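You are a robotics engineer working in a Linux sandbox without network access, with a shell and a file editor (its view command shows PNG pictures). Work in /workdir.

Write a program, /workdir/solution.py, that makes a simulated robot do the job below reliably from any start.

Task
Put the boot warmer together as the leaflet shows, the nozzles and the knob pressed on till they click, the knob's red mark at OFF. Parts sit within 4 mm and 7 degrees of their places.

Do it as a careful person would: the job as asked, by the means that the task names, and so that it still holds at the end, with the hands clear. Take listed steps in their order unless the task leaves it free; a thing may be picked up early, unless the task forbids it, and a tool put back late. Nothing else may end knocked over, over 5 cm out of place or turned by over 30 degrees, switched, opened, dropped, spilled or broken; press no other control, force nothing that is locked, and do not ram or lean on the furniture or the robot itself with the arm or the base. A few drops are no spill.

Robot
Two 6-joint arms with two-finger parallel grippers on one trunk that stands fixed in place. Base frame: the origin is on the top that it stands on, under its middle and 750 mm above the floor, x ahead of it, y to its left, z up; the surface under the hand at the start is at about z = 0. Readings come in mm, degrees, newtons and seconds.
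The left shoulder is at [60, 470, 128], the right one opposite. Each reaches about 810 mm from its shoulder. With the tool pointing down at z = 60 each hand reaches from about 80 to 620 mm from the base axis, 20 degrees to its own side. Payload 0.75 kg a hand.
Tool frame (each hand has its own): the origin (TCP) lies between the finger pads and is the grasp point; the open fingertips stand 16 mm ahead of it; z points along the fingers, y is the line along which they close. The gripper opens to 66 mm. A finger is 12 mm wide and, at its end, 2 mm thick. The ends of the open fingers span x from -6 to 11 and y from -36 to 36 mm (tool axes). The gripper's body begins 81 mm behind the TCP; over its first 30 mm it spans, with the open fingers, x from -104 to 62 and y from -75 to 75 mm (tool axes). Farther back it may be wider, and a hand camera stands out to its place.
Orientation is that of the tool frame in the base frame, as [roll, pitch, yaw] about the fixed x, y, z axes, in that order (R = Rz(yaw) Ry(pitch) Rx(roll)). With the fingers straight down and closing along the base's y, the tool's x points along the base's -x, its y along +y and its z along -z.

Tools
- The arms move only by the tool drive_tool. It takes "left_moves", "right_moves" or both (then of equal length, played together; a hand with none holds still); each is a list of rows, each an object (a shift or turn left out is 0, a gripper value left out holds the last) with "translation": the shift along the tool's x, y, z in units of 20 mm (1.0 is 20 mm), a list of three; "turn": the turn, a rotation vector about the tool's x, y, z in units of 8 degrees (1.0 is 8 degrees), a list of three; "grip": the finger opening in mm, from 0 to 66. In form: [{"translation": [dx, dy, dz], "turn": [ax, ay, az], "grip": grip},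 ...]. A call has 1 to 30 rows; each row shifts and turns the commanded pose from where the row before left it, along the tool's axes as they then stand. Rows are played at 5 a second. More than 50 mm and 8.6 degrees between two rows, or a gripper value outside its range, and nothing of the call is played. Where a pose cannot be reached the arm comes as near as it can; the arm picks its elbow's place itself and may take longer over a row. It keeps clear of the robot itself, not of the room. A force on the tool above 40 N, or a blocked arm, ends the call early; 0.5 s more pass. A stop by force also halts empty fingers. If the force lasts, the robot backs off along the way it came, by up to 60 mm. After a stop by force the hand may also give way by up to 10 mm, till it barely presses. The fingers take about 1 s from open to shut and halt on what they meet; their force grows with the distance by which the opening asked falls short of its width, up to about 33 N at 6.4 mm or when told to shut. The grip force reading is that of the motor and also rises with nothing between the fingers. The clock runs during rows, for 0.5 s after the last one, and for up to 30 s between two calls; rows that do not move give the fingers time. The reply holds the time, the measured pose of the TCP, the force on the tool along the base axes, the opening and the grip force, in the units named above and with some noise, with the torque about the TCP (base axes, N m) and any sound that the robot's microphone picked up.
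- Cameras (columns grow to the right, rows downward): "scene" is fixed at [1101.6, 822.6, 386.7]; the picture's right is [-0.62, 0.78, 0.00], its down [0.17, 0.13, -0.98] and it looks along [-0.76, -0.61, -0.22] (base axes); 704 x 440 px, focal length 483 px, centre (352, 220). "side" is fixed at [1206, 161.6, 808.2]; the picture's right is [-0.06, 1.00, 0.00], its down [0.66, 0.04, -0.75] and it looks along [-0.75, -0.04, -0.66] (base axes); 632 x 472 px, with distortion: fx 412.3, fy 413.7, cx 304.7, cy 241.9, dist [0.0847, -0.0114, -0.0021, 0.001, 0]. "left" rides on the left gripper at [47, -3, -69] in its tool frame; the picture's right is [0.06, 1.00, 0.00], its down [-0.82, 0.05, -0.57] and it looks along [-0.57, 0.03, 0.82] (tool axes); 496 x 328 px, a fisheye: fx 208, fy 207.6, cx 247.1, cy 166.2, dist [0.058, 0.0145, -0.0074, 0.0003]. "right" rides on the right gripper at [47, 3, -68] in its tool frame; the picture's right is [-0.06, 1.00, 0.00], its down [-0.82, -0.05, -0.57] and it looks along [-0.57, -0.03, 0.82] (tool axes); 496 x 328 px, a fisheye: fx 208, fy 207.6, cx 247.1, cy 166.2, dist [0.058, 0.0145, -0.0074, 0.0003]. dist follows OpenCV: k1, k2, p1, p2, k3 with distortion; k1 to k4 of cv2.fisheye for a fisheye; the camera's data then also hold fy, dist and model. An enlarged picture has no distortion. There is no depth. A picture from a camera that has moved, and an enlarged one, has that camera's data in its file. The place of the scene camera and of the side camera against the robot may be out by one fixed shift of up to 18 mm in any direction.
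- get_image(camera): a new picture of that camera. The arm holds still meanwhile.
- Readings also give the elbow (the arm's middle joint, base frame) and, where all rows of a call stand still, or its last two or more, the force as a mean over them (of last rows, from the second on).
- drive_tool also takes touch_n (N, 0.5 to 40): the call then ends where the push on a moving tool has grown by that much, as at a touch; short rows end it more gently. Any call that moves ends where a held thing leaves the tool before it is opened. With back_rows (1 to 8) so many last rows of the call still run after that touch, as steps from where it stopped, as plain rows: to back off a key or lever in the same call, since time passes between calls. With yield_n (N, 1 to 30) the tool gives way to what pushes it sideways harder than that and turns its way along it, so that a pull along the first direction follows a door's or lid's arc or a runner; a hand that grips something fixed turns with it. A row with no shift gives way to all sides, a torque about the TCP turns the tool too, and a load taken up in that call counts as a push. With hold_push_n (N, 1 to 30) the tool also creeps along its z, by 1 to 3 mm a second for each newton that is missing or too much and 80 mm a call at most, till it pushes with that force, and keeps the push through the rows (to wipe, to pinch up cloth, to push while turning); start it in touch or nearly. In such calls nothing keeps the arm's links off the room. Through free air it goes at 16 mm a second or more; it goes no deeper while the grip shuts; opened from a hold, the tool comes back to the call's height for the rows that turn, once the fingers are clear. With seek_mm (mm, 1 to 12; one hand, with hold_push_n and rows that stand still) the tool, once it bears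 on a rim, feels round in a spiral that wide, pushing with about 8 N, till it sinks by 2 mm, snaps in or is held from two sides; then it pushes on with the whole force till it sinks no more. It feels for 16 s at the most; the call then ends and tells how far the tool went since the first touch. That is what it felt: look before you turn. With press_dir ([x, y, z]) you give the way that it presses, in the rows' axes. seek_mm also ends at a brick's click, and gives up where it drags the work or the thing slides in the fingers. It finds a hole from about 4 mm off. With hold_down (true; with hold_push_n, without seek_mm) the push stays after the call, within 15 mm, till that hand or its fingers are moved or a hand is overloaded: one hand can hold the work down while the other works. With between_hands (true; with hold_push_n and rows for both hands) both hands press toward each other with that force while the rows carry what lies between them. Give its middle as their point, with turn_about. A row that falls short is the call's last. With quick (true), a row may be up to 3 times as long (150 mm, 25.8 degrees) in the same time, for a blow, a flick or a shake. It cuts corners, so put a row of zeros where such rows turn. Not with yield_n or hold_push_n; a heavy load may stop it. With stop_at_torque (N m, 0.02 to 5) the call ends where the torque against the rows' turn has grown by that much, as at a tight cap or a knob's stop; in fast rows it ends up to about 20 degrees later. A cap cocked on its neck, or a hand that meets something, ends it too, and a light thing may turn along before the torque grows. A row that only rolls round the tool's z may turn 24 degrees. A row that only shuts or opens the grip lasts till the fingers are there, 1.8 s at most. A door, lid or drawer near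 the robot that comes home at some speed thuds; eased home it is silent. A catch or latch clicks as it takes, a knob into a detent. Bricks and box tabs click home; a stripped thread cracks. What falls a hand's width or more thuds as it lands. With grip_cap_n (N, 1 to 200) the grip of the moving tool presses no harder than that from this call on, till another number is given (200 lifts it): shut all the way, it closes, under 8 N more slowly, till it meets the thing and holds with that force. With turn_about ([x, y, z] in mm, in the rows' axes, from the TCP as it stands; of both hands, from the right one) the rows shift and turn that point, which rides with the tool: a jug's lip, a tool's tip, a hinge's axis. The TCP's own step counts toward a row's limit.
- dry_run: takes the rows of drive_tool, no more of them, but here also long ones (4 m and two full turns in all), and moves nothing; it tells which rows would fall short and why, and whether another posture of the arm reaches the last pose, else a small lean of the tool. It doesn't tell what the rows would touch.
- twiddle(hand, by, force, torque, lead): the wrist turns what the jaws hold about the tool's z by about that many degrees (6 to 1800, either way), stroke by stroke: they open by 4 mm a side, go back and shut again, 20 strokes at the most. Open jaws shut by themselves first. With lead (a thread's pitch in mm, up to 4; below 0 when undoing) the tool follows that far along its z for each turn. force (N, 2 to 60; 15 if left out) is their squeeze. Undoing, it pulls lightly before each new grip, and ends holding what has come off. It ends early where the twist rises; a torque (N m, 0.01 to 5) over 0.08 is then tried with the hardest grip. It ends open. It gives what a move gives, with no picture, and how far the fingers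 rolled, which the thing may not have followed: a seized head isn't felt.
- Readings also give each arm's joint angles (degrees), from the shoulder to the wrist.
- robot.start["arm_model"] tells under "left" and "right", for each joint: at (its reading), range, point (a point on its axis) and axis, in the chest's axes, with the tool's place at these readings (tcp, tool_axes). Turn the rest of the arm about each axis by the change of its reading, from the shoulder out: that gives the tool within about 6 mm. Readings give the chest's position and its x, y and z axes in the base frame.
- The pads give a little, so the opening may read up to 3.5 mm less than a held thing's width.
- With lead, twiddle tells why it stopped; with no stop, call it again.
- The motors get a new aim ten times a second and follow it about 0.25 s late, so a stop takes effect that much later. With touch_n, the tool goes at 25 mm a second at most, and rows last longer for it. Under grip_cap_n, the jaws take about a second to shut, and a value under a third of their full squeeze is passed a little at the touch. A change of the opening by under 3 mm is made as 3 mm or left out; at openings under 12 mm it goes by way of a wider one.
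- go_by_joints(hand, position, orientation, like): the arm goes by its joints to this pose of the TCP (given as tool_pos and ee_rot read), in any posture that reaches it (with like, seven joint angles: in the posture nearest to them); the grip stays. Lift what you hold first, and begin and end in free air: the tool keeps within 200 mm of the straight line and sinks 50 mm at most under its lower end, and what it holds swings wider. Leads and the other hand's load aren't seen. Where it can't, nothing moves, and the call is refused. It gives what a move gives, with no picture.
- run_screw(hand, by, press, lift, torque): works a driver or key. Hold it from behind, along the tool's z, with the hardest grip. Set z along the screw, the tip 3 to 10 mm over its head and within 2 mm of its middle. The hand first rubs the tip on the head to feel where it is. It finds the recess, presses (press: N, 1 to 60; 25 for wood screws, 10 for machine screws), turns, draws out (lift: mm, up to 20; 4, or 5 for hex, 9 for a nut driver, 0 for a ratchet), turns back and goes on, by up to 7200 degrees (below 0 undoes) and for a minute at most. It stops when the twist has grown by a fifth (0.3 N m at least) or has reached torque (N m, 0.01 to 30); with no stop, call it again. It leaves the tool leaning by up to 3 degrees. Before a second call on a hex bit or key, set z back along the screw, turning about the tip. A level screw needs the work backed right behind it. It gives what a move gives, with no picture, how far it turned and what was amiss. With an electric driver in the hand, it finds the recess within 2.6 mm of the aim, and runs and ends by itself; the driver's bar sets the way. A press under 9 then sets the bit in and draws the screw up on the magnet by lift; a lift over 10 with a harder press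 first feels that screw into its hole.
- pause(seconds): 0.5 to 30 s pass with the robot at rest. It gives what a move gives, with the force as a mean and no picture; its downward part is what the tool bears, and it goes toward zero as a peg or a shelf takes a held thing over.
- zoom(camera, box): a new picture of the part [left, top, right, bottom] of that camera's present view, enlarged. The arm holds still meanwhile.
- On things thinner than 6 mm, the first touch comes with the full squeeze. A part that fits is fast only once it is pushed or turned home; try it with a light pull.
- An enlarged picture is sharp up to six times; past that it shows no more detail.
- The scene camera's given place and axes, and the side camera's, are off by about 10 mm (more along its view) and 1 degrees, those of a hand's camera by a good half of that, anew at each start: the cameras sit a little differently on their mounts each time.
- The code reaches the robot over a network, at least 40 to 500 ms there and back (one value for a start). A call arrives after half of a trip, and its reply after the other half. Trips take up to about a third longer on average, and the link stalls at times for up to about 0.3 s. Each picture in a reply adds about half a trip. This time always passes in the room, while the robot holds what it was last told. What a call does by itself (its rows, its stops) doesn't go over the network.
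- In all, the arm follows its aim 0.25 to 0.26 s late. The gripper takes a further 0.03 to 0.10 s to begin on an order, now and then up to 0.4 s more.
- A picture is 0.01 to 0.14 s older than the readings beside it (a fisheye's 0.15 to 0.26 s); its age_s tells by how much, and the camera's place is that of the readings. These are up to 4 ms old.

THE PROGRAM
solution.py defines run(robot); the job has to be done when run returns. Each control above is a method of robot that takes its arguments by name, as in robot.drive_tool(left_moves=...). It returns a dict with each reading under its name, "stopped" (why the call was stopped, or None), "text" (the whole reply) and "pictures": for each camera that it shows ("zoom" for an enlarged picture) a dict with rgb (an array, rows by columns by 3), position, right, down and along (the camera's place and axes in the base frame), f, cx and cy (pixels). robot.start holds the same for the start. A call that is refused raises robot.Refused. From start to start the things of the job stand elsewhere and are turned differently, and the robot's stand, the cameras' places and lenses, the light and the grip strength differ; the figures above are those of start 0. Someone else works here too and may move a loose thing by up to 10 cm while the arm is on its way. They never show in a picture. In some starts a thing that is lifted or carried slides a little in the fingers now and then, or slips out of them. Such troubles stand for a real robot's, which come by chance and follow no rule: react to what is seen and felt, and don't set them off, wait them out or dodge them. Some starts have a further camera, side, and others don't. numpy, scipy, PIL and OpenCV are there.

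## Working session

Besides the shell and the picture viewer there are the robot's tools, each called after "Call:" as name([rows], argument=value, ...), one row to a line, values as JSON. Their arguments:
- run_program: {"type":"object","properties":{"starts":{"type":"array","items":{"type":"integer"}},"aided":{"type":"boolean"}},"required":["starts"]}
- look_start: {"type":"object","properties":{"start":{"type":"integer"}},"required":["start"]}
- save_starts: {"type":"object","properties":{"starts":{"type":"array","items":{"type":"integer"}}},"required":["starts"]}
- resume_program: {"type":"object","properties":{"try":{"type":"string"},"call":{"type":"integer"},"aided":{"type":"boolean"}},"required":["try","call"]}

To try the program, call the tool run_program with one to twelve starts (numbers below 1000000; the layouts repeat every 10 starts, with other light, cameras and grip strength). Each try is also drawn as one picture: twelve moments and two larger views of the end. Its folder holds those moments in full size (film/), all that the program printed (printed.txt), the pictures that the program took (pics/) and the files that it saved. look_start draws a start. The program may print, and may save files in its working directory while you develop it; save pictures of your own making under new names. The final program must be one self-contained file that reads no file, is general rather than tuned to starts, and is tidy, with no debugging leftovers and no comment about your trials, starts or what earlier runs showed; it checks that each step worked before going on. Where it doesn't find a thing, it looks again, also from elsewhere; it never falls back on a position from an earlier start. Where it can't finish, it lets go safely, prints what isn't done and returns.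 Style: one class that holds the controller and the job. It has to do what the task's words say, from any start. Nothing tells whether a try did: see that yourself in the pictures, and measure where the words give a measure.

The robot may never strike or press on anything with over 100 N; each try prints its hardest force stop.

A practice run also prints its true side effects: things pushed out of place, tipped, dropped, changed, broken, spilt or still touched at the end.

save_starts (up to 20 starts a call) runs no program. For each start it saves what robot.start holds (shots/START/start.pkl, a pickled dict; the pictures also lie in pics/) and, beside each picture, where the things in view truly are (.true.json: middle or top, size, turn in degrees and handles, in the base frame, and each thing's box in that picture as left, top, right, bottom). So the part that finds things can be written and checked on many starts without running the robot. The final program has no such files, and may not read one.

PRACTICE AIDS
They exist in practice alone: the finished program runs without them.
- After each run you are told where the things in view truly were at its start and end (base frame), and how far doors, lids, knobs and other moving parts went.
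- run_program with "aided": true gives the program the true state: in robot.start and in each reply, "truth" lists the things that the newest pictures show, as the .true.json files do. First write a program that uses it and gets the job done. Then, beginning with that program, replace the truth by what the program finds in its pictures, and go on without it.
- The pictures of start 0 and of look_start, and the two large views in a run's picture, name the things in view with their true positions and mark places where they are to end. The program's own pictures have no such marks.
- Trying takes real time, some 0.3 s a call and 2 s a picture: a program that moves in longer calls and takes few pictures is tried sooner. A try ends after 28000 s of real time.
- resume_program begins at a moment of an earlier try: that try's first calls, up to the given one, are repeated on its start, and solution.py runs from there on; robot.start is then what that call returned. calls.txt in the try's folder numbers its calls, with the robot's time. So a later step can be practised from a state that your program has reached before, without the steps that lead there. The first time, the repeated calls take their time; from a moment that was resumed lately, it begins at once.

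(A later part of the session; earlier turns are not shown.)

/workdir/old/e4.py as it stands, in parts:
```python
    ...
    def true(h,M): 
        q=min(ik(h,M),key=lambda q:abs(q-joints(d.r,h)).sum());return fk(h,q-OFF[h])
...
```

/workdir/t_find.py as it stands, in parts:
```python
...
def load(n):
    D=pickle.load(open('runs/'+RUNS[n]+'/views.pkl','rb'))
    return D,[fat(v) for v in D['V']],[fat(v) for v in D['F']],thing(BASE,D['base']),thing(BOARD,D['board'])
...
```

```bash
cd /workdir && cat src/e_find.py src/f_plan.py
```

```text
# ---------------------------------------------------------------- finding the parts

def middle_of(part):
    return part.pose[:3, 3] + part.pose[:3, 2] * part.model.length / 2


def lowest(model, rise):
    """How far a part reaches below its middle when its axis rises by this sine."""
    radius, height = model.outer.T
    rise = np.asarray(rise)[..., None]
    return (radius * np.sqrt(1 - rise ** 2) - (height - model.length / 2) * rise).max(-1)


def looks_of(model):
    """Forty edge points, with tangents, about the part's middle, for each ten degrees between axis and eye."""
    middle, looks = model.length / 2 * UP, []
    for angle in np.arange(5, 180, 10) * DEG:
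        eye = middle + 450 * about(1, angle) @ UP
        points, tangents = outline(model, eye, 3)
        shown = np.c_[points - middle, tangents][~hidden(model.solids, points, eye, -0.4)]
        looks.append(shown[np.linspace(0, len(shown) - 1, 40).astype(int)])
    return np.array(looks, np.float32)


def likeness(views, model, middles, axes, blur, screens):
    """How much the views look as if a part had these middles and axes: by colour, and by edges if blur is given."""
    looks, total, count = looks_of(model), np.zeros(len(middles)), np.full(len(middles), 0.7)
    spots = corners((0.6 * model.radius,), (0,), np.array((-0.3, 0, 0.3)) * model.length)
    for view in views:
        shown = np.flatnonzero(seen(view, middles + 8 * UP, screens))
        axis, toward = axes[shown], unit(view.pose[:3, 3] - middles[shown])
        across = unit(np.cross(axis, toward))
        frames = pose(np.stack([np.cross(across, axis), across, axis], -1), middles[shown])
        count[shown] += 1
        total[shown] += 0.3 * sample(tint_map(view, model.tint), project(view, carry(frames, spots))).mean(1)
        if blur:
            look = looks[(np.arccos((axis * toward).sum(1).clip(-1, 0.999)) / DEG / 10.01).astype(int)]
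            pixels = project(view, carry(frames, look[..., :3]))
            along = project(view, carry(frames, look[..., :3] + look[..., 3:])) - pixels
            total[shown] += sample(edge_map(view, blur), pixels, direction_bin(along[..., ::-1] * (-1, 1))).mean(1)
    return total / count


def distinct(places, scores, apart, keep):
    """The indices of the best scores, leaving out those near a better one."""
    order, chosen = np.argsort(-scores), []
    while len(order) and len(chosen) < keep:
        chosen.append(order[0])
        order = order[np.linalg.norm(places[order] - places[order[0]], axis=1) > apart]
    return np.array(chosen, int)


def likely_poses(views, model, places, floor, screens, keep=6):
    """The likeliest poses of a part that stands or lies near one of the places (x, y)."""
    def rate(states, blur):
        rise = np.where(states[:, 3] > 0, np.sin(model.lean * DEG), 1.0)
        axes = np.c_[np.sqrt(1 - rise ** 2)[:, None] * np.c_[np.cos(states[:, 2]), np.sin(states[:, 2])], rise]
        middles = np.c_[states[:, :2], floor(states[:, :2]) + lowest(model, rise)]
        scores = [likeness(views, model, middles[k:k + 20000], axes[k:k + 20000], blur, screens)
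                  for k in range(0, len(states), 20000)]
        return np.concatenate(scores), middles, axes

    rng = np.random.default_rng(0)
    ways = [(0, 0)] + [(yaw, 1) for yaw in np.arange(0, 360, 18) * DEG if model is not KNOB]
    states = np.vstack([np.c_[places, np.tile(way, (len(places), 1))] for way in ways])
    tint = rate(states, None)[0]
    states = states[tint >= 0.45 * tint.max()]
    for blur, kept, step in ((10, 120, 1.0), (5, 40, 0.5), (5, 20, 0.3), (2.5, keep, 0)):
        scores, middles, axes = rate(states, blur)
        best = distinct(np.c_[middles, 40 * axes], scores, 16, kept)
        if step:
            states = np.repeat(states[best], 30, 0)
            states += rng.normal(size=states.shape) * (np.arange(len(states)) % 30 > 0)[:, None] * \
                step * np.array((4, 4, 7 * DEG, 0))
    return [pose(swing(UP, axes[k]), middles[k] - axes[k] * model.length / 2) for k in best]


def refit(views, part, spread, others, rough=()):
    """Moves a part's pose to where the views show it. The spread is given in the part's axes, about its middle."""
    frame = part.pose @ shift(part.model.length / 2 * UP)
    start = rough_fit(views, [part], frame, spread, others, rough) if rough else np.eye(4)
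    fit = fine_fit(views, [part], frame, spread, others, start)
    fit.pose = fit.motion @ part.pose
    return fit


def resting_spread(part, reach):
    """How a part at rest may differ from its record: a standing one hardly leans or changes its height."""
    if part.pose[2, 2] > 0.9:
        return spread_of((reach, reach, 2), (1, 1, 0.01))
    return spread_of(reach, (1.5 * reach, 1.5 * reach, 0.01))


def clashes(part, solids):
    """Whether a part would lie well inside one of the solids."""
    middle = part.model.length / 2 * UP
    return clearance(solids, carry(part.pose, middle + (part.model.skin - middle) * (0.6, 0.6, 0.85)), 5.0).min() < 0


def end_for_end(part):
    middle = shift(part.model.length / 2 * UP)
    return thing(part.model, part.pose @ middle @ pose(about(0, np.pi)) @ inverse(middle))


def mark_angle(views, knob, others):
    """The angle of the knob's red mark about its axis, and how plainly the views show it."""
    angles, redness = np.arange(180) * 2 * DEG, np.zeros(180)
    points = carry(knob.pose, rings([(r, KNOB.length) for r in (6, 7.5, 9, 10.5, 12)], 180))
    for view in views:
        shown = seen(view, points + UP, others)
        if shown.mean() > 0.6:
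            pixels = project(view, points).astype(np.float32)
            colour = cv2.remap(view.layers, pixels[None], None, cv2.INTER_LINEAR)[0]
            red = ((colour[:, 1] - np.median(colour[shown, 1])) * shown).reshape(-1, 180).mean(0)
            redness += red / np.linalg.norm(view.pose[:3, 3] - points[0]) * view.f
    weight = (redness - 0.5 * redness.max()).clip(0) * (abs(wrap(angles - angles[redness.argmax()])) < 30 * DEG)
    return np.angle(weight @ np.exp(1j * angles)), redness.max()


# ---------------------------------------------------------------- choosing how to hold a part

AZIMUTHS = pose(about(2, np.arange(36) * 10 * DEG))
STANDOFF, LIFT = 55.0, 40.0


def spread_for(model):
    """The opening with which the hand comes up to a part."""
    return min(OPEN, model.width + 20)


def seat_pose(seat):
    return seat.host.pose @ seat.local


def hold_of(height, back, tilt, roll):
    """The tool's pose in a part's frame, with the fingers aimed at a height on its axis."""
    axes = pointing(0.0, tilt * DEG, roll * DEG)
    return pose(axes, height * UP - back * axes[:, 2])


def aim_of(hold):
    """The point on a part's axis at which a hold's fingers are aimed."""
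    return (hold[2, 3] - hold[2, 2] * (hold[:2, 3] @ hold[:2, 2]) / max(hold[:2, 2] @ hold[:2, 2], 1e-9)) * UP


def clears_body(holds, points):
    """Whether, with each hold, these points of a part stay well away from the gripper's body."""
    return clearance(HAND_SOLIDS, carry(inverse(holds), points), 13.0).min(-1) > 12


def firm_holds(model):
    """The holds from one azimuth with which a part can be put on, each with how much it is liked.

    With the fingers near level, the hand's camera looks up into the room and sees the seat poorly."""
    choices = [(hold_of(height, back, tilt, roll),
                -abs(tilt - model.tilt) / 25 - max(0, tilt - 75) / 10 - 0.5 * rank - 0.4 * deep - roll / 70)
               for rank, height in enumerate(model.grips) for deep, back in enumerate(model.backs)
               for tilt in (range(5, 70, 10) if model is KNOB else range(25, 100, 10)) for roll in (0, 180)]
    return [(hold, liking) for hold, liking in choices if clears_body(hold, model.skin)]


def pressing_holds(model):
    """The poses in which the tips of the shut fingers bear on the middle of a part's top."""
    holds = []
    for tilt in range(5, 60, 10):
        for roll, corner in ((0, FINGER[0, 2]), (180, FINGER[0, 0])):
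            axes = pointing(0.0, tilt * DEG, roll * DEG)
            holds.append((pose(axes, model.length * UP - axes @ corner), -tilt / 20 - roll / 180))
    return holds


def loose_holds(part, room, rng, count=80000):
    """Random holds that will do for moving a part elsewhere, and how much each is liked.

    Closing fingers turn a lying part into line with them, which it needs room for."""
    model, upright = part.model, standing(part)
    heading, roll = rng.uniform(-np.pi, np.pi, (2, count))
    tilt, back = rng.uniform(0, 80 * DEG, count), rng.uniform(model.backs[0], 15, count)
    axes = part.pose[:3, :3].T @ pointing(heading, tilt, np.round(roll / np.pi) * np.pi if upright else roll)
    height, skew = rng.choice(model.pinches, count), np.arcsin(abs(axes[:, 2, 1])) / DEG
    liking = -(skew / 25) ** 2 * (1 + 6 * np.exp(-max(room, 0) / 10)) - ((back - model.backs[0]) / 8) ** 2 - \
        abs(height - model.length / 2) / 60
    holds = pose(axes, np.outer(height, UP) - back[:, None] * axes[..., 2])
    fit = (skew < 42) & (clears_body(holds, model.skin[::7]) if upright else abs(axes[:, 2, 2]) < 0.97)
    return holds[fit], liking[fit]


def stages_of(tools):
    """The poses that the hand passes through at a grasp: in it, on the way out, and lifted."""
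    return np.stack([tools, tools @ shift(-STANDOFF / 2 * UP), tools @ shift(-STANDOFF * UP),
                     shift(LIFT * UP) @ tools], -3)


def reach_ease(shoulder, tools, opening):
    """How easily the joints take the hand into and out of each tool pose: near 0 at best, -inf where they can't."""
    q = posture(shoulder, stages_of(tools))
    free = leeway(q).min(-1)
    low = carry(tools, np.vstack(both_fingers(FINGER[0], opening) + tuple(HAND_BLOCKS)))[..., 2].min(-1)
    fit = (free > 2) & (np.ptp(q, axis=-2).max(-1) < 50 * DEG) & (low > 0.5)
    return np.where(fit, -3 * np.exp(-free.clip(0) / 8) - abs(q[..., 0, 3::2]).sum(-1) / 5, -np.inf)


def hurdle(solids, weight, price=np.inf, owner=None):
    """Solids to keep clear of, how much nearness to them counts, and what it costs to clear them away."""
    return Record(solids=solids, weight=weight, price=price, owner=owner)


def hurdle_of(t):
    """A loose thing as a hurdle. At a touch it would fall over or roll away."""
    return hurdle(solids_of([t]), 7, t.price, t)


def hindrances(shoulder, tools, opening, hurdles):
    """For each hurdle, what it costs the grasps at these tool poses; inf where it is in the way."""
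    q, skin = posture(shoulder, stages_of(tools)), hand_skin(opening)
    rooms = [(h, arm_room(shoulder, q, skin, h.solids, 30.0, False).min(-1)) for h in hurdles]
    return [np.where(room > 1.5, h.weight * (np.exp(-room / 7) - np.exp(-30 / 7)), np.inf) for h, room in rooms]


def ease(shoulder, tools, opening, scene):
    """The ease of grasps with regard to a scene's floor, which may be all but touched, and its hurdles."""
    out = reach_ease(shoulder, tools, opening)
    fit = np.isfinite(out)
    if fit.any():
        points = carry(tools[fit], hand_skin(opening))
        floor = np.minimum(clearance(scene.floor, points, 15.0), points[..., 2]).min(-1)
        costs = hindrances(shoulder, tools[fit], opening, scene.hurdles)
        out[fit] -= np.where(floor > 0.5, 1.5 * np.exp(-floor / 2.5), np.inf) + \
            sum(np.minimum(cost, h.price) for cost, h in zip(costs, scene.hurdles))
    return out


def best_hold(shoulder, opening, least, choices, stations, keyed):
    """The best of some holds, from any azimuth, that serves at all stations: poses of the part, each with its scene.

    Returns its merit, if over the least, and the hold at each station. A keyed part allows only one azimuth."""
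    def merge(tables):
        return tables[0] + sum(t if keyed else t.max(-1, keepdims=True) for t in tables[1:])

    holds, liking = map(np.array, zip(*choices))
    holds, best = AZIMUTHS @ holds[:, None], (-np.inf, [])
    hopes = merge([reach_ease(shoulder, at @ holds, opening) for at, _ in stations]).max(1) + liking
    for k in np.argsort(-hopes)[:150]:
        if hopes[k] <= max(best[0], least) + 0.6:
            break
        tables = []
        for at, scene in stations:
            if not tables or np.isfinite(tables[-1]).any():
                tables.append(ease(shoulder, at @ holds[k], opening, scene))
        total = merge(tables) + liking[k]
        if total.max() > max(best[0], least):
            best = total.max(), [holds[k, (total if keyed else table).argmax()] for table in tables]
    return best


def best_loose_hold(shoulder, opening, least, choices, stations):
    """The same for a great many holds, each from its own azimuth, at a single station."""
    (holds, liking), ((at, scene),), best = choices, stations, (-np.inf, [])
    hopes = liking + np.concatenate([reach_ease(shoulder, at @ some, opening) for some in np.array_split(holds, 8)])
    for some in np.array_split(np.argsort(-hopes)[:3600], 60):
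        if hopes[some[0]] <= max(best[0], least) + 0.4:
            break
        merits = ease(shoulder, at @ holds[some], opening, scene) + liking[some]
        if merits.max() > max(best[0], least):
            best = merits.max(), [holds[some[merits.argmax()]]]
    return best


def blockers_of(way):
    """The loose things that a way of taking a part counts on being cleared away."""
    return [h.owner for (at, scene), hold in zip(way.stations, way.holds) for h, cost in
            zip(scene.hurdles, hindrances(way.arm.shoulder, at @ hold, way.opening, scene.hurdles)) if cost > h.price]


def nuisance(t, ways):
    """How much a thing, where it is, hinders these ways of taking other parts."""
    return sum(hindrances(way.arm.shoulder, at @ hold, way.opening, [hurdle_of(t)])[0]
               for way in ways for (at, _), hold in zip(way.stations, way.holds))


def resting_turns(model, grasp):
    """The attitudes in which a held part may be set down: upright, or lying with the hand on top."""
    fingers = inverse(grasp)[:3, 2]
    lying = about(1, (90 - model.lean) * DEG) @ about(2, -np.arctan2(fingers[1], fingers[0]))
    yaws = AZIMUTHS[::2, :3, :3]
    return np.vstack([yaws, yaws @ lying])


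def slides(start, goal):
    """Level paths from one pose to another, which differ in whether x, y or the turn comes first."""
    change = gap(start, goal)
    shares = np.linspace(0, 1, 13)[:, None] ** corners(*[(1, 0.5, 2)] * 3)[:, None, [0, 1, 2, 2, 2, 2]]
    return (twist((shares * change).reshape(-1, 6), start[:3, 3]) @ start).reshape(-1, 13, 4, 4)
```

```bash
cd /workdir && cat src/d_vision.py; cat x_dev.py; cat x4.py; cat x6.py; cat x_log.py
```

```text
# ---------------------------------------------------------------- pictures

def camera_pose(picture):
    u, _, w = np.linalg.svd(np.array([picture["right"], picture["down"], picture["along"]]).T)
    return pose(u @ w, picture["position"])


def lens_pixel(picture, rays):
    """Where rays, in the camera's axes, fall in a camera's plain picture, with its distortion."""
    k = picture.get("dist", np.zeros(4))
    off = np.linalg.norm(rays[..., :2], axis=-1, keepdims=True)
    if picture.get("model") == "fisheye":
        r = np.arctan2(off, rays[..., 2:])
    else:
        r = np.minimum(off / np.maximum(rays[..., 2:], 1e-6), 1.5)
    return (picture["cx"], picture["cy"]) + \
        picture["f"] * unit(rays[..., :2]) * r * (1 + k[0] * r ** 2 + k[1] * r ** 4)


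def make_view(picture, correction, blockers):
    """An enlarged picture with its camera's true pose, and the solids of the robot that may hide things."""
    light = np.sqrt(picture["rgb"].astype(np.float32) + 40) / 6
    grey = cv2.GaussianBlur(light.mean(2), (0, 0), 0.7)
    colour = 1.3 * cv2.GaussianBlur(light[..., ::2] - light[..., 1:2], (0, 0), 1.0)
    read = camera_pose(picture)
    return Record(rgb=picture["rgb"], layers=np.dstack([grey, colour]), size=np.array(grey.shape[::-1]), maps={},
                  f=picture["f"], centre=np.array([picture["cx"], picture["cy"]]) - 0.5,
                  read=read, pose=correction @ read, blockers=blockers)


def project(view, points):
    local = (points - view.pose[:3, 3]) @ view.pose[:3, :3]
    return view.centre + view.f * local[..., :2] / np.maximum(local[..., 2:], 1e-3)


def inside(view, pixels, border=2):
    return ((pixels > border) & (pixels < view.size - 1 - border)).all(-1)


def seen(view, points, solids=()):
    return inside(view, project(view, points)) & ~hidden(view.blockers + list(solids), points, view.pose[:3, 3])


def packed(image):
    """A map of values from -1 to 1, kept in hundredths and with a border of zeros."""
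    return np.pad((100 * image).astype(np.int8), 1)


def sample(image, pixels, layer=0):
    """A packed map's values at the pixels, and zero outside it."""
    height, width = image.shape[-2:]
    x, y = ((pixels[..., k] + 1.5).clip(0, size - 1).astype(np.int32) for k, size in enumerate((width, height)))
    return image.take((layer * height + y) * width + x) * np.float32(0.01)


def edge_map(view, blur):
    """For twelve directions across an edge, how much each pixel's neighbourhood looks like such an edge."""
    if blur not in view.maps:
        smooth = min(2.0, 0.3 * blur)
        layers = cv2.GaussianBlur(view.layers, (0, 0), smooth) if blur > 2 else view.layers
        gx, gy = (cv2.Sobel(layers, cv2.CV_32F, *order) * max(1, smooth + 0.3) / 8 for order in ((1, 0), (0, 1)))
        xx, xy, yy = (gx * gx).sum(2), (gx * gy).sum(2), (gy * gy).sum(2)
        spread = np.ones((2 * max(1, int(blur / 2)) - 1,) * 2, np.uint8)
        maps = []
        for angle in np.arange(12) * np.pi / 12:
            c, s = float(np.cos(angle)), float(np.sin(angle))
            across = np.maximum(c * c * xx + 2 * c * s * xy + s * s * yy, 0)
            edge = np.maximum(np.sqrt(across) - 1.5 * np.sqrt(np.maximum(xx + yy - across, 0)), 0) ** 2
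            edge = cv2.GaussianBlur(cv2.dilate(edge / (edge + 0.03 ** 2), spread), (0, 0), blur / 2)
            maps.append(packed(edge - 0.5 * cv2.blur(edge, (int(blur * 8) | 1,) * 2)))
        view.maps[blur] = np.stack(maps)
    return view.maps[blur]


def tint_map(view, tint):
    """How well each pixel's colour fits a tint, from 0 to 1, after the camera's colour cast is taken out."""
    if tint not in view.maps:
        rgb = np.log(cv2.GaussianBlur(view.rgb.astype(np.float32), (0, 0), 1.5) + 12)
        some = rgb[::4, ::4].reshape(-1, 3)
        bright = some[some.mean(1) > np.percentile(some.mean(1), 60)]
        rgb -= np.median(bright[bright[:, 0] - bright[:, 2] <= np.median(bright[:, 0] - bright[:, 2])], axis=0)
        red, blue, level = rgb[..., 0] - rgb[..., 1], rgb[..., 2] - rgb[..., 1], rgb.mean(2)
        fit = {"orange": np.minimum((red - 0.25) / 0.2, (-blue - 0.15) / 0.2),
               "green": np.minimum((0.02 - red) / 0.15, (-level - 0.2) / 0.3),
               "dark": np.minimum((-level - 0.55) / 0.4, (0.45 - np.hypot(red, blue)) / 0.2),
               "pale": np.minimum((level + 0.9) / 0.5, (0.36 - np.hypot(red - 0.04, blue)) / 0.14)}[tint]
        view.maps[tint] = packed(fit.clip(0, 1))
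    return view.maps[tint]


def direction_bin(normals):
    return np.round(np.arctan2(normals[..., 1], normals[..., 0]) * 12 / np.pi).astype(np.int32) % 12


def visible_edges(view, things, others, spacing):
    """Points on the things' edges that the view should show, their pixels and the directions across them."""
    eye, found = view.pose[:3, 3], []
    for t in things:
        local = carry(inverse(t.pose), [eye])[0]
        points, tangents = outline(t.model, local, spacing * np.linalg.norm(local) / view.f)
        found.append(np.hstack([carry(t.pose, points), tangents @ t.pose[:3, :3].T]))
    found = np.vstack(found)
    found = found[inside(view, project(view, found[:, :3]))]
    found = found[~hidden(solids_of(things) + list(others), found[:, :3], eye, -0.4)]
    found = found[~hidden(view.blockers, found[:, :3], eye, 1.0)]
    points, pixels = found[:, :3], project(view, found[:, :3])
    along = unit(project(view, points + 0.1 * found[:, 3:]) - pixels)
    return points, pixels, along[:, ::-1] * (-1, 1)


def edge_offsets(view, pixels, normals, reach):
    """The offsets and strengths of the picture's edges on a line across each predicted edge point."""
    steps = np.arange(-reach - 1, reach + 1.01, 0.5)
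    line = pixels[:, None] + steps[:, None] * normals[:, None]
    cuts = [(line + side * (normals[:, None, ::-1] * (1, -1))).astype(np.float32) for side in (-1.5, 0, 1.5)]
    values = sum(cv2.remap(view.layers, cut, None, cv2.INTER_LINEAR, borderMode=cv2.BORDER_REPLICATE) for cut in cuts)
    slope = np.linalg.norm(values[:, 2:] - values[:, :-2], axis=2) / 3
    before, slope, after = slope[:, :-2], slope[:, 1:-1], slope[:, 2:]
    peak = (slope >= before) & (slope > after)
    finer = 0.25 * (before - after) / np.minimum(before - 2 * slope + after, -1e-9)
    return steps[2:-2] + peak * finer, peak * slope ** 2 / (slope ** 2 + 0.03 ** 2)


def moved(things, motion):
    return [thing(t.model, motion @ t.pose) for t in things]


def motion_in(frame, step):
    """The rigid motion(s) that shift and turn by a step given in a frame's own axes."""
    return frame @ twist(step, np.zeros(3)) @ inverse(frame)


def pixel_rates(view, points, pixels, frame, spread):
    """How the points' pixels move, per spread, with each of the six motions of a frame."""
    nudged = project(view, carry(motion_in(frame, np.diag(spread) * 1e-4), points))
    return np.moveaxis(nudged - pixels, 0, -1) / 1e-4


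def rough_fit(views, things, frame, spread, others=(), blurs=(10, 5, 2.5)):
    """Searches, within the spread, for the motion that lays the things' edges on those in the views."""
    rng, tests = np.random.default_rng(0), []
    for view in views:
        points, pixels, normals = visible_edges(view, things, others, 12)
        if len(points):
            tests.append((view, points, direction_bin(normals), pixel_rates(view, points, pixels, frame, spread)))
    if not tests:
        return np.eye(4)
    rates = np.vstack([test[3] for test in tests])
    effect, axes = np.linalg.eigh(np.einsum("nij,nik->jk", rates, rates) / len(rates))
    steps = rng.normal(size=(2500, 6)) * rng.uniform(0.3, 1.3, (2500, 1))
    for blur in blurs:
        for shrink in (1.0, 1.5, 2.0):
            motions = motion_in(frame, steps * spread)
            score = sum(sample(edge_map(view, blur), project(view, carry(motions, points)), bins).sum(1)
                        for view, points, bins, _ in tests) / len(rates) - 0.002 * (steps ** 2).sum(1)
            best = steps[np.argsort(-score)[:20]]
            scatter = np.minimum(0.5, 0.6 * blur / shrink / np.sqrt(effect.clip(1e-9)))
            steps = np.repeat(best, 30, 0) + rng.normal(size=(600, 6)) * scatter @ axes.T
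            steps[::30] = best
    return motion_in(frame, best[0] * spread)


def fine_fit(views, things, frame, spread, others=(), start=np.eye(4), widths=(3, 1.5, 0.8)):
    """Refines such a motion. Tells too which share of the edges was found, and how sure the motion is."""
    local = inverse(frame) @ start @ frame
    step = np.r_[local[:3, 3], turn_of(local[:3, :3])] / spread
    fit = Record(motion=start, score=0.0, count=0, sureness=np.eye(6))
    for width in widths:
        found = []
        for view in views:
            points, pixels, normals = visible_edges(view, moved(things, fit.motion), others, 6)
            if len(points):
                rates = pixel_rates(view, points, pixels, fit.motion @ frame, spread)
                found.append((np.einsum("ni,nij->nj", normals, rates),
                              *edge_offsets(view, pixels, normals, int(3 * width + 2))))
        if not found:
            break
        rates, offsets, strengths = (np.vstack(part) for part in zip(*found))
        change = np.zeros(6)
        for _ in range(8):
            match = strengths * np.exp(-0.5 * ((offsets - (rates @ change)[:, None]) / width) ** 2)
            total = match.sum(1)
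            weighted = rates.T * (total / (total + 0.15) / (2 * width) ** 2)
            sureness = weighted @ rates + np.eye(6)
            change = np.linalg.solve(sureness, weighted @ ((match * offsets).sum(1) / (total + 1e-9)) - step)
        step += change
        fit = Record(motion=fit.motion @ motion_in(frame, change * spread), score=total.clip(0, 1).mean(),
                     count=len(total), sureness=sureness)
    return fit


def full_fit(views, things, frame, spread, others=(), blurs=(10, 5, 2.5)):
    return fine_fit(views, things, frame, spread, others, rough_fit(views, things, frame, spread, others, blurs))


def spread_of(shifts, turns):
    return np.r_[np.ones(3) * shifts, np.ones(3) * turns * DEG]


def level_spread(reach):
    return spread_of((reach, reach, 0.01), (0.01, 0.01, reach / 3))


def sweep(views, model, height, middle, blur, keep=4):
    """The likeliest level poses of a large thing within 450 mm of the middle."""
    reach = np.arange(-450, 451, 12)
    places = corners(reach + middle[0], reach + middle[1], (height,))
    found = []
    for yaw in np.arange(0, 360, 6) * DEG:
        rotation, score = about(2, yaw), np.zeros(len(places))
        for view in views:
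            eye = (view.pose[:3, 3] - (middle[0], middle[1], height)) @ rotation
            points, tangents = outline(model, eye, 22)
            shown = ~hidden(model.solids, points, eye, -0.4)
            points, tangents = points[shown] @ rotation.T, tangents[shown] @ rotation.T
            centred = points + (middle[0], middle[1], height)
            along = project(view, centred + 0.1 * tangents) - project(view, centred)
            tint = sample(tint_map(view, model.tint), project(view, places[:, None] + model.spots @ rotation.T))
            likely = np.flatnonzero(tint.mean(1) > 0.2)
            edges = sample(edge_map(view, blur), project(view, places[likely, None] + points),
                           direction_bin(along[:, ::-1] * (-1, 1)))
            score[likely] += edges.mean(1) + 0.15 * tint[likely].mean(1)
        found.append((score.max(), pose(rotation, places[score.argmax()])))
    peaks = [f for i, f in enumerate(found) if f[0] > 0 and f[0] >= max(found[i - 1][0], found[(i + 1) % 60][0])]
    return [at for _, at in sorted(peaks, key=lambda f: -f[0])[:keep]]
def draw(v,things,others=(),s=1,col=(255,0,255),im=None):
    if im is None: im=cv2.resize(v.rgb[:,:,::-1],None,fx=s,fy=s,interpolation=cv2.INTER_CUBIC)
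    X,u,n=visible_edges(v,things,others,6)
    for a in (u+0.5)*s-0.5: cv2.circle(im,(int(round(a[0]*8)),int(round(a[1]*8))),5,col,-1,cv2.LINE_AA,3)
    return im
class Dev(BootWarmerJob):
    count=0;first=0
    def say(self,*a):
        print(len(self.robot.log)-1+self.first,'%.0f'%self.reply['t'],*a,file=self.out,flush=True)
    def note(self,tag,views=(),part=None,fit=None,seat=None,**k):
        o=''
        if fit: o+=' score %.2f n%d'%(fit.score,fit.count)
        if fit and tag in('pick','hold','joint','seated'):
            c=middle_of(part);o+=' moved %s %s'%(carry(fit.motion,[c])[0]-c,turn_of(fit.motion[:3,:3])/DEG)
        if seat:
            r=inverse(seat_pose(seat))@part.pose;o+=' vs seat %s lean %s'%(r[:3,3],r[:2,2]/DEG)+(' yaw %.1f'%(np.arctan2(r[1,0],r[0,0])/DEG) if part.model is KNOB else '')
        if 'goal' in k:
            a=k['arm'];g=gap(k['goal']@k['grasp'],self.tool(a)@k['grasp']);o+=' off %s %s F %s op %.1f'%(g[:3],g[3:]/DEG,a.force,a.opening)
        if 'told' in k: o+=' '+' | '.join(l for l in k['told'].split('\n') if any(w in l for w in('sound','click','hear','micro')))
        if 'way' in k:
            w=k['way'];o+=' %s m%.1f at %s%s'%(w.part.model.name,w.merit,middle_of(w.part).round(),'' if standing(w.part) else 'L')
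            if np.isfinite(w.merit):
                h=w.holds[0];o+=' %s %s tilt%.0f%s z%.0f b%.0f sk%.0f op%.0f q%s'%(w.arm.side,'seat' if w.seat else 'PINCH',np.arccos(-h[2,2])/DEG,' flip' if h[2,0]>0 else '',aim_of(h)[2],np.linalg.norm(h[:3,3]-aim_of(h)),np.arcsin(abs(h[2,1]))/DEG,w.opening,(posture(w.arm.shoulder,w.part.pose@h)/DEG).round())
        if 'text' in k: o+=' '+str(k['text'])
        if views: o+=' #%d'%self.count
        for v in views:
            im=draw(v,[part],self.solids_but(part,*[a.held for a in self.arms],*[p for p in self.parts if p.model is part.model and np.linalg.norm(middle_of(p)-middle_of(part))<30]))
            if seat: im=draw(v,[seat.host],solids_of([part]),col=(0,255,255),im=im)
            cv2.putText(im,'%d %s'%(self.count,tag),(4,20),0,0.7,(0,0,255),2)
            cv2.imwrite('n%03d.jpg'%self.count,im);self.count+=1
        self.say(tag+o)
    def survey(self):
        super().survey();self.say([(p.model.name[:5],round(float(p.merit),2)) for p in self.parts],list(self.fixed))
    def advance(self,model):
        self.keep('s%d.pkl'%(len(self.robot.log)-1+self.first));super().advance(model)
    def keep(self,name):
        st={k:v for k,v in vars(self).items() if k not in('robot','reply','out','sightings','survey')};st['sightings']=[]
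        pickle.dump(st,open(name,'wb'))
    @classmethod
    def resumed(cls,rb,path,n=None):
        j=cls.__new__(cls);j.robot=rb;j.reply=rb.start;j.out=open('dev.txt','w');j.restore(path)
        if n is not None: j.lenses=pickle.load(open('/workdir/shots/%d/start.pkl'%n,'rb'))['pictures']
        return j
    def restore(self,path):
        st=pickle.load(open(path,'rb'));models={m.name:m for m in KIT+(BASE,BOARD,LEAFLET)}
        self.__dict__.update(st)
        for t in self.furniture()+self.parts: t.model=models[t.model.name]
        self.first=int(''.join(c for c in path.split('/')[-1] if c.isdigit()))
RESUME=None
def run(robot):
    import traceback
    rb=Spy(robot)
    try:
        if RESUME:
            j=Dev.resumed(rb,RESUME);j.survey=lambda:None;j.mark_error=0
        else:
            j=Dev(rb);j.out=open('dev.txt','w')
        j.do();print('cpu %.0f'%time.process_time())
    except Exception: print(traceback.format_exc()[-900:])
    finally:
        for name,kw,r in rb.log[1:]: r.pop('pictures',None)
        rb.save()
class Drops(Dev):
    lost=()
    def missing(self): return without(without(KIT,self.lost),[p.model for p in self.parts])
    def truths(self,r):
        for t in r.get('truth') or []:
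            if any(w in t['name'] for w in('tube','nozzle','knob')): yield t['name'][:5],np.array(t['centre']),t['tilt']
def run(robot):
    import traceback
    rb=Spy(robot);j=Drops(rb);j.out=open('dev.txt','w');j.lost=[];rng=np.random.default_rng(int(abs(robot.start['left_tool_pos'][0]*10)))
    try:
        j.survey();inB=lambda p:carry(inverse(j.base.pose),[p])[0]
        for trial in range(14):
            try:
                ways=[]
                for k in rng.permutation(len(j.parts)):
                    p=j.parts[k];w=j.best_way(p,j.free_seats(p.model)[0],-6)
                    if np.isfinite(w.merit) and not blockers_of(w): ways.append(w);break
                if not ways: break
                w=ways[0];arm,part=w.arm,w.part;j.note('plan',way=w);j.pick(w)
                q0=j.joints(arm);q1=posture(arm.shoulder,shift(50*UP)@seat_pose(w.seat)@w.holds[1]);h=rng.choice([15,40,100,200]);p0=j.tool(arm)[:3,3];p1=tool_pose(arm.shoulder,q1)[:3,3]
                for _ in range(200):
                    T=tool_pose(arm.shoulder,q0+rng.choice([0,1,rng.uniform()])*(q1-q0));T[:3,3]=p0+rng.uniform(0,0.8)*(p1-p0)
                    pts=carry(T@arm.grasp,part.model.skin);T[2,3]+=h+j.floor(pts[:,:2]).max()-pts[:,2].min();q=posture(arm.shoulder,T)
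                    if leeway(q)>3 and arm_room(arm.shoulder,q,j.skin(arm),j.obstacles(arm))>12: break
                else: q=q0;h=40
                j.go(arm,q);held=thing(part.model,j.tool(arm)@arm.grasp);c0=middle_of(held)
                before=list(j.truths(j.reply));j.grip(arm,66);r=rb.pause(seconds=4);arm.held=None;j.focus=c0*(1,1,0)+30*UP
                new=[(n,inB(c).round().astype(int).tolist(),t) for n,c,t in j.truths(r) if not any(n==m and np.linalg.norm(c-d)<8 for m,d,_ in before)]
                j.say('DROP',part.model.name[:5],'h',h,'tilt %.0f'%(np.arccos(held.pose[2,2])/DEG),'from',inB(c0).round().astype(int).tolist(),'->',new)
                j.glide(arm,shift(60*UP)@j.tool(arm))
            except (Trouble,robot.Refused) as e: j.note('TROUBLE',text=e)
            try:
                j.focus=np.clip(j.focus,(100,-300,30),(700,400,30));old=list(j.parts);j.free_hands();j.take_stock()
                for p in j.parts:
                    if not among(p,old):
                        w=j.best_way(p,j.free_seats(p.model)[0]);w2=j.best_pinch(p)
                        j.say('REFOUND',p.model.name[:5],inB(middle_of(p)).round().astype(int).tolist(),'tilt %.0f'%(np.arccos(p.pose[2,2])/DEG),'merit %.2f way %.1f pinch %.1f'%(p.merit,w.merit,w2.merit))
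                if j.missing(): j.say('LOST',[m.name for m in j.missing()]);j.lost+=j.missing()
                j.keep('k%d.pkl'%(len(rb.log)-1))
            except (Trouble,robot.Refused) as e: j.note('TROUBLE',text=e)
    except Exception: print(traceback.format_exc()[-900:])
    finally:
        for name,kw,r in rb.log[1:]: r.pop('pictures',None)
        rb.save()
import pickle,time
np.set_printoptions(precision=2,suppress=True,linewidth=170)
class Spy:
    def __init__(s,rb): s.rb=rb;s.start=rb.start;s.Refused=rb.Refused;s.log=[('start',{},rb.start)];s.truth=rb.start.get('truth')
    def __getattr__(s,name):
        def call(**kw):
            r=getattr(s.rb,name)(**kw);s.log.append((name,kw,r));return r
        return call
    def save(s):
        pickle.dump(s.log,open('log.pkl','wb'))
def slim(v):
    d={k:x for k,x in vars(v).items() if k not in('layers','maps')};return Record(**d)
```

```bash
cd /workdir && cat tr.py; for s in 30 35; do grep -n -B8 -A1 "left the tool" runs/024_start$s/dev.txt | cut -c1-200 | grep -E "plan|grip|hold|TROUBLE"; done; for s in 20 26; do grep -n -B8 -A1 "left the tool" runs/023_start$s/dev.txt | cut -c1-200 | grep -E "plan|grip|hold|TROUBLE"; done
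```

```text
import pickle,sys,glob
import numpy as np
# usage: tr.py RUN first last [name]  -> changes of true places
d=glob.glob('/workdir/runs/'+sys.argv[1]+'*')[0];log=pickle.load(open(d+'/log.pkl','rb'));a,b=int(sys.argv[2]),int(sys.argv[3]);pat=sys.argv[4] if len(sys.argv)>4 else ''
seen=set()
for k,(n,kw,r) in enumerate(log):
    new=[]
    for t in r.get('truth') or []:
        key=(t['name'],tuple(t['centre']),t.get('tilt'))
        if key not in seen and pat in t['name']: new.append('%s %s y%d t%d'%(t['name'][:5],[int(c) for c in t['centre']],t.get('yaw',0),t.get('tilt',0)))
        seen.add(key)
    if a<=k<=b and (new or r.get('stopped')):
        s=[x[:-6] for x in kw if x.endswith('_moves')]
        print(k,(r[s[0]+'_tool_pos'],r[s[0]+'_wrist_force'],r[s[0]+'_opening']) if s else n,r.get('stopped') or '',*new)
62-220 738 plan mitten nozzle m-1.3 at [ 402. -174.   19.]L right seat tilt55 z18 b3 sk0 op61 q[25. 35. 90. 46. 74. 57.]
67-230 787 grip off [1.44 0.3  1.29] [-0.05 -0.17  0.13] F [-0.3  1.1 -0.8] op 38.9
68:231 789 TROUBLE stopped in row 9 (right hand): the held thing left the tool; the commanded pose is now the measured one
193-578 1975 plan short tube m-2.4 at [234. -33.  26.]L right seat tilt45 z58 b6 sk0 op52 q[ 83.  21. 114. -67.  39. -73.]
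198-591 2036 grip off [ 0.63 -0.59 -0.03] [-0.11 -0.39 -0.67] F [ 0.1 -0.4  0.7] op 30.2
199-593 2039 hold score 0.75 n137 moved [-0.01  0.86 -0.06] [ 0.42 -0.33  0.09] #23
200:594 2042 TROUBLE stopped in row 10 (right hand): the held thing left the tool; the commanded pose is now the measured one
72-302 1064 plan mitten nozzle m-2.6 at [ 346. -107.   28.]L right seat tilt55 z18 b7 sk0 op61 q[ 34.  27. 106.  65.  59.  24.]
77-313 1099 grip off [-0.17  0.56  1.15] [ 0.15 -0.48  0.34] F [-0.2  0.1 -0.3] op 39.4
78:314 1101 TROUBLE stopped in row 9 (right hand): the held thing left the tool; the commanded pose is now the measured one
187-628 2139 plan boot nozzle m-0.6 at [  36. -172.   26.]L right seat tilt45 z42 b0 sk0 op66 q[ 64.   9. 137.  58.  57.  52.]
192-639 2171 grip off [-1.1  -0.06 -0.1 ] [ 0.03 -0.1   0.28] F [-0.2  0.4 -0.1] op 47.3
193-641 2174 hold score 0.76 n147 moved [0.04 0.48 0.09] [-0.15 -0.23 -0.86] #22
194:642 2181 TROUBLE stopped in row 30 (right hand): the held thing left the tool; the commanded pose is now the measured one
65-193 423 plan mitten nozzle m-2.0 at [ 396. -181.   19.]L right seat tilt55 z18 b3 sk0 op61 q[25. 35. 90. 44. 76. 54.]
70-203 455 grip off [ 0.05 -0.03  0.85] [-0.08 -0.48  0.2 ] F [ 0.3  0.  -0.7] op 38.5
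71:204 458 TROUBLE stopped in row 12 (right hand): the held thing left the tool; the commanded pose is now the measured one
56-182 415 plan short tube m-1.5 at [546. 202.  62.] left seat tilt45 z58 b0 sk0 op52 q[-17.  29.  91. -55.  43.  89.]
61-192 444 grip off [ 0.86 -0.48  1.04] [ 0.17 -0.21  0.08] F [-0.6  0.6 -1.3] op 30.2
62-194 448 hold score 0.77 n136 moved [ 1.22 -0.33  1.01] [ 0.25  1.2  -0.06] #28
63:195 458 TROUBLE stopped in row 30 (left hand): the held thing left the tool; the commanded pose is now the measured one
```

```bash
cd /workdir && grep -n -B7 -A3 "43 N" runs/024_start34/dev.txt | cut -c1-220; nproc; free -g | head -2; du -sh runs; df -h . | tail -1
```

```text
79-364 1336 stock [('mitte', 1.67), ('mitte', 1.14), ('boot ', 1.64), ('short', 0.49), ('short', 1.33), ('long ', 1.25), ('knob', 0.99), ('long ', 1.27)]
80-364 1336 found []
81-384 1438 stock [('mitte', 1.69), ('mitte', 1.2), ('boot ', 1.66), ('short', 0.49), ('short', 1.3), ('long ', 1.23), ('knob', 1.0), ('long ', 1.27)]
82-384 1438 found []
83-384 1438 LOST ['short tube']
84-384 1438 plan long tube m-1.3 at [498.  47. 140.] left seat tilt45 z75 b6 sk0 op52 q[-53.  31.  74.  41.  47. -65.]
85-387 1477 pick score 0.75 n134 moved [-0.39  0.77  0.71] [0.  0.1 0. ] #8
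86:398 1501 TROUBLE stopped in row 6 (left hand): the force on the tool passed its limit at 43 N (the readings are from after the stop); the commanded pose is now the measured one
87-412 1535 track base 0.9 score 0.59 n898
88-412 1535 track board 0.1 score 0.73 n869
89-412 1535 track leaflet 0.2 score 0.70 n230
--
154-638 2415 stock [('mitte', 0.37), ('mitte', 1.11), ('boot ', 1.67), ('knob', 1.04), ('long ', 1.26), ('long ', 1.26)]
155-638 2415 found []
156-656 2497 stock [('mitte', 0.38), ('mitte', 1.18), ('boot ', 1.68), ('knob', 1.03), ('long ', 1.25), ('long ', 1.26)]
157-656 2497 found []
158-656 2497 LOST ['mitten nozzle']
159-656 2497 plan long tube m-1.3 at [498.  47. 141.] left seat tilt45 z75 b6 sk0 op52 q[-53.  31.  74.  41.  47. -65.]
160-660 2534 pick score 0.76 n136 moved [-0.87  1.17  0.62] [-0.1   0.03 -0.  ] #15
161:671 2558 TROUBLE stopped in row 4 (left hand): the force on the tool passed its limit at 43 N (the readings are from after the stop); the commanded pose is now the measured one
162-683 2584 track base 0.6 score 0.54 n952
163-683 2584 track board 0.3 score 0.71 n927
164-683 2584 track leaflet 0.5 score 0.72 n223
2
               total        used        free      shared  buff/cache   available
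Mem:               3           0           3           0           0           3
2.7G	runs
/dev/vda        252G  4.2G   77G   6% /
```

```bash
cd /workdir && python3 tr.py 024_start30 229 245 mitten | cut -c1-260; echo; python3 tr.py 024_start30 592 616 short | cut -c1-260; echo; python3 tr.py 024_start35 312 328 mitten | cut -c1-260; echo;  python3 tr.py 024_start35 640 660 boot | cut -c1-260; echo; python3 tr.py 024_start30 192 215 boot | cut -c1-260; echo; python3 tr.py 024_start34 386 400 | cut -c1-260; python3 - <<'E'
import pickle
log=pickle.load(open('/workdir/runs/024_start34/log.pkl','rb'))
for k in range(388,400):
    n,kw,r=log[k]
    if n=='drive_tool': print(k,len(kw['left_moves']),r['left_tool_pos'],r['left_wrist_force'],r['left_opening'])
E
```

```text
229 ([394.9, -160.9, 32.6], [1.6, 0.6, 0.2], 39.7)  mitte [400, -173, 19] y26 t101
230 ([395.0, -161.0, 32.6], [-0.3, 1.1, -0.8], 38.9)  mitte [400, -174, 19] y26 t101
231 ([396.1, -160.6, 67.8], [1.2, 0.3, -2.2], 0.0) stopped in row 9 (right hand): the held thing left the tool; the commanded pose is now the measured one mitte [397, -172, 19] y22 t101

592 ([235.7, -49.3, 67.1], [0.8, 0.6, -0.8], 30.2)  short [233, -33, 67] y117 t88
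594 ([267.6, -28.6, 173.9], [0.2, 0.3, -1.0], 9.6) stopped in row 10 (right hand): the held thing left the tool; the commanded pose is now the measured one short [228, 52, 24] y-5 t83
595 ([267.5, -28.0, 173.6], [-0.8, -0.7, -0.6], 0.0)  short [145, 74, 17] y-39 t88

314 ([326.6, -95.3, 68.1], [-0.5, 0.2, -2.6], 0.0) stopped in row 9 (right hand): the held thing left the tool; the commanded pose is now the measured one mitte [364, -87, 28] y57 t101
315 ([326.8, -95.3, 68.8], [0.9, 0.0, 0.9], 0.0)  mitte [353, -110, 28] y30 t101
316 ([326.7, -95.5, 68.5], [0.6, 0.3, 0.3], 50.3)  mitte [353, -110, 27] y37 t100

640 ([39.5, -175.2, 66.8], [-0.5, -0.6, -1.0], 47.3)  boot  [31, -169, 66] y62 t90
642 ([203.0, -155.9, 137.4], [-0.1, 0.6, 1.2], 22.8) stopped in row 30 (right hand): the held thing left the tool; the commanded pose is now the measured one boot  [129, -256, 36] y-63 t126
643 ([203.4, -155.8, 136.9], [-0.8, 1.0, 0.3], 0.0)  boot  [55, -331, 25] y-120 t90
644 ([374.0, -465.9, 394.5], [0.2, 0.8, -2.1], 0.0)  boot  [49, -336, 24] y67 t90

206 ([636.7, 235.8, 86.9], [0.6, 1.4, 0.0], 65.8)  boot  [594, 196, 43] y47 t0

386 ([458.8, 64.2, 168.2], [-0.5, 0.9, -0.5], 52.1)  short [443, 92, 111] y44 t6
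388 ([479.9, 61.2, 161.5], [1.2, -1.4, 6.7], 52.1)  short [449, 93, 111] y45 t7
389 ([480.6, 63.1, 160.8], [0.2, 0.4, 10.8], 52.1)  short [449, 94, 111] y45 t7 mitte [272, -28, 27] y19 t101
390 ([480.1, 63.1, 161.1], [0.7, 1.2, 11.3], 52.1)  short [449, 94, 111] y45 t6
393 ([479.6, 62.5, 161.5], [4.1, -4.1, 14.3], 52.1)  short [449, 93, 111] y45 t6
394 ([480.1, 64.1, 161.4], [0.3, 2.6, 11.6], 52.1)  short [448, 94, 111] y45 t6 mitte [601, 149, 46] y45 t0
398 ([500.8, 59.2, 148.3], [-0.1, 1.4, 0.5], 52.1) stopped in row 6 (left hand): the force on the tool passed its limit at 43 N (the readings are from after the stop); the commanded pose is now the measured one
399 ([501.0, 59.3, 148.3], [0.8, -1.4, -0.3], 66.0)  short [444, 95, 110] y45 t0
388 8 [479.9, 61.2, 161.5] [1.2, -1.4, 6.7] 52.1
389 6 [480.6, 63.1, 160.8] [0.2, 0.4, 10.8] 52.1
390 6 [480.1, 63.1, 161.1] [0.7, 1.2, 11.3] 52.1
391 6 [480.0, 62.7, 161.5] [1.5, 0.0, 14.0] 52.1
392 6 [479.8, 62.4, 161.5] [2.2, -0.9, 13.9] 52.1
393 6 [479.6, 62.5, 161.5] [4.1, -4.1, 14.3] 52.1
394 6 [480.1, 64.1, 161.4] [0.3, 2.6, 11.6] 52.1
395 11 [496.9, 59.5, 151.8] [4.0, -2.4, 17.5] 52.1
396 7 [498.3, 59.5, 150.0] [1.6, 0.3, 26.2] 52.1
397 7 [500.4, 58.7, 148.4] [4.4, -1.7, 31.6] 52.3
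398 7 [500.8, 59.2, 148.3] [-0.1, 1.4, 0.5] 52.1
399 1 [501.0, 59.3, 148.3] [0.8, -1.4, -0.3] 66.0
```

```bash
cd /workdir && cat allplan.sh t_sim.py; ls shots tmp | head -80 | tr '\n' ' '; python3 - <<'E'
import pickle,glob,json,numpy as np
c=np.cos(np.pi/4)
for n in (0,1,12,3,4,5,6,7,8,9):
    seen={}
    for f in glob.glob('/workdir/shots/%d/pics/*.true.json'%n):
        d=json.load(open(f)); d=d if isinstance(d,list) else d.get('things',d)
        for t in d:
            if any(w in t['name'] for w in('tube','nozzle','knob')):
                p=np.array(t['centre'])-(442,53,0);seen[tuple(t['centre'])]='%s(%d,%d%s)'%(t['name'][:2],(p[0]+p[1])*c,(p[1]-p[0])*c,'L' if t['tilt']>45 else '')
    print(n,' '.join(sorted(seen.values())))
E
python3 tr.py 024_start30 0 210 boot | cut -c1-200 | tail -5
```

```text
(python3 t_sim.py ${1:-0 1 12 4 3} > tmp/o1 2>&1 &  python3 t_sim.py ${2:-5 7 8 9 6} > tmp/o2 2>&1; wait); cat tmp/o1 tmp/o2 | sed 's/\.\([] ]\)/\1/g; s/  */ /g'
from t_plan import *
BootWarmerJob.note=lambda *a,**k:None
def describe(w):
    h=w.holds[0];t=w.part.pose@h
    return f"{w.part.model.name[:5]} {w.arm.side[0]} m{w.merit:.1f} tilt{np.arccos(-h[2,2])/DEG:.0f}{' flip' if h[2,0]>0 else ''} z{aim_of(h)[2]:.0f} b{np.linalg.norm(h[:3,3]-aim_of(h)):.0f} op{w.opening:.0f} {middle_of(w.part).round()[:2]}{'' if standing(w.part) else 'L'} sk{np.arcsin(abs(h[2,1]))/DEG:.0f} q{(posture(w.arm.shoulder,t)/DEG).round()[1:]}"
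class Sim(BootWarmerJob):
    def note(s,*a,**k): pass
    def pick(s,w):
        s.w=w;w.arm.held=w.part;g=inverse(w.holds[0]);aim=aim_of(w.holds[0])
        w.arm.grasp=twist(np.r_[0,0,0,turn_of(swing(g[:3,2],unit(g[:3,2]*(1,0,1))))],carry(g,[aim])[0])@g
    def put_on(s,arm,seat):
        p=arm.held;p.seat=seat;p.pose=seat_pose(seat);arm.held=None
        if s.w.merit<-4.5: print(' put',describe(s.w))
    def set_down(s,arm,ways=()):
        t=time.time();p=arm.held;d=describe(s.w);p.pose=s.find_rest(arm,ways);p.price+=2;arm.held=None
        print(' clear' if ways else ' stage',d,'->',middle_of(p).round()[:2],p.pose[:3,2].round(1),'%.0fs'%(time.time()-t))
    def move_leaflet(s,goals,ways=()):
        t=time.time();sl=s.find_slide(goals,ways);s.leaflet.price+=3;s.leaflet.pose=sl.path[-1]
        print(' leaflet m%.1f'%sl.merit,sl.arm.side,sl.path[-1][:2,3].round(),round(yaw(sl.path[-1])),'for',ways and describe(ways[0]),'%.0fs'%(time.time()-t))
if __name__=='__main__':
  for n in map(int,sys.argv[1:]):
    j=job(n);j.__class__=Sim;j.leaflet_home=j.leaflet.pose;t0=time.time();print('==',n)
    for k in range(22):
        if not j.undone(): break
        try: j.advance(j.undone()[0])
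        except Trouble as e: print(' TROUBLE',e);break
    if distance(j.leaflet.pose,j.leaflet_home)>20: j.move_leaflet([j.leaflet_home])
    print(' steps',k,'%.0fs'%(time.time()-t0))
shots: 0 1 10 11 12 13 14 15 16 18 19 3 4 5 6 7 8 9  tmp: G.pkl a.jpg all0.py all1.py all2.py all3.py b.jpg o1 o2 o3 parts0.pkl parts1.pkl parts12.pkl parts3.pkl parts4.pkl parts5.pkl parts6.pkl parts7.pkl parts8.pkl parts9.pkl poses.pkl poses2.pkl prep0.pkl prep1.pkl prep12.pkl prep3.pkl prep4.pkl prep5.pkl prep6.pkl prep7.pkl prep8.pkl prep9.pkl rp scene_a.jpg scene_b.jpg scene_c.jpg side_a.jpg side_b.jpg side_c.jpg 0 bo(-300,-125L) bo(255,-45) lo(-378,6) lo(242,64) mi(-197,-128L) mi(182,-69L) sh(-180,33) sh(180,33) ti(56,175)
1 bo(-398,-67L) bo(255,-45) lo(-405,-11L) lo(249,33) mi(-191,103L) mi(179,-45) sh(186,65) sh(7,165) ti(124,158)
12 bo(-324,-113L) bo(255,-45) lo(-239,-60) lo(91,-121) mi(-155,-114L) mi(179,-45) sh(-178,-43) sh(180,33) ti(55,171)
3 bo(-356,-55L) bo(309,-117L) lo(-383,19L) lo(226,-112) mi(-171,-55L) mi(181,35) sh(-125,127) sh(87,-113) ti(170,102)
4 bo(-236,-163L) bo(255,-45) lo(-363,49) lo(168,-125) mi(-176,63L) mi(180,-44) sh(180,33) sh(25,-115) ti(134,173)
5 bo(-351,-65L) bo(255,-45) lo(-290,45) lo(215,38) mi(-183,-38L) mi(101,-127L) sh(-11,135) sh(289,-121) ti(103,102)
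6 bo(-282,-47L) bo(256,-122L) lo(-356,-101) lo(172,-29) mi(-187,-143L) mi(200,-117L) sh(-214,137) sh(180,33) ti(108,111)
7 bo(-345,18L) bo(261,-62L) lo(-277,26) lo(253,69) mi(-239,-124L) mi(168,-113L) sh(-113,115) sh(186,-39) ti(79,133)
8 bo(-359,39L) bo(255,-45) lo(-369,-57) lo(249,33) mi(-191,-70L) mi(179,-45) sh(-41,193L) sh(180,33) ti(98,181)
9 bo(-279,12L) bo(255,-45) lo(-357,-106) lo(210,-122) mi(-166,-103L) mi(179,-45) sh(-27,161) sh(214,46) ti(154,176)
70 ([328.2, -254.6, 73.4], [-0.1, 0.6, -1.0], 48.4)  boot  [317, -248, 66] y-145 t90
72 ([336.6, -182.8, 241.2], [2.3, 1.8, 0.2], 48.4)  boot  [328, -173, 234] y-148 t90
73 ([336.2, -182.9, 241.2], [-0.1, 0.4, -0.8], 66.1)  boot  [481, -314, -174] y-56 t151
74 pause  boot  [714, -512, -716] y154 t0
206 ([636.7, 235.8, 86.9], [0.6, 1.4, 0.0], 65.8)  boot  [594, 196, 43] y47 t0
```

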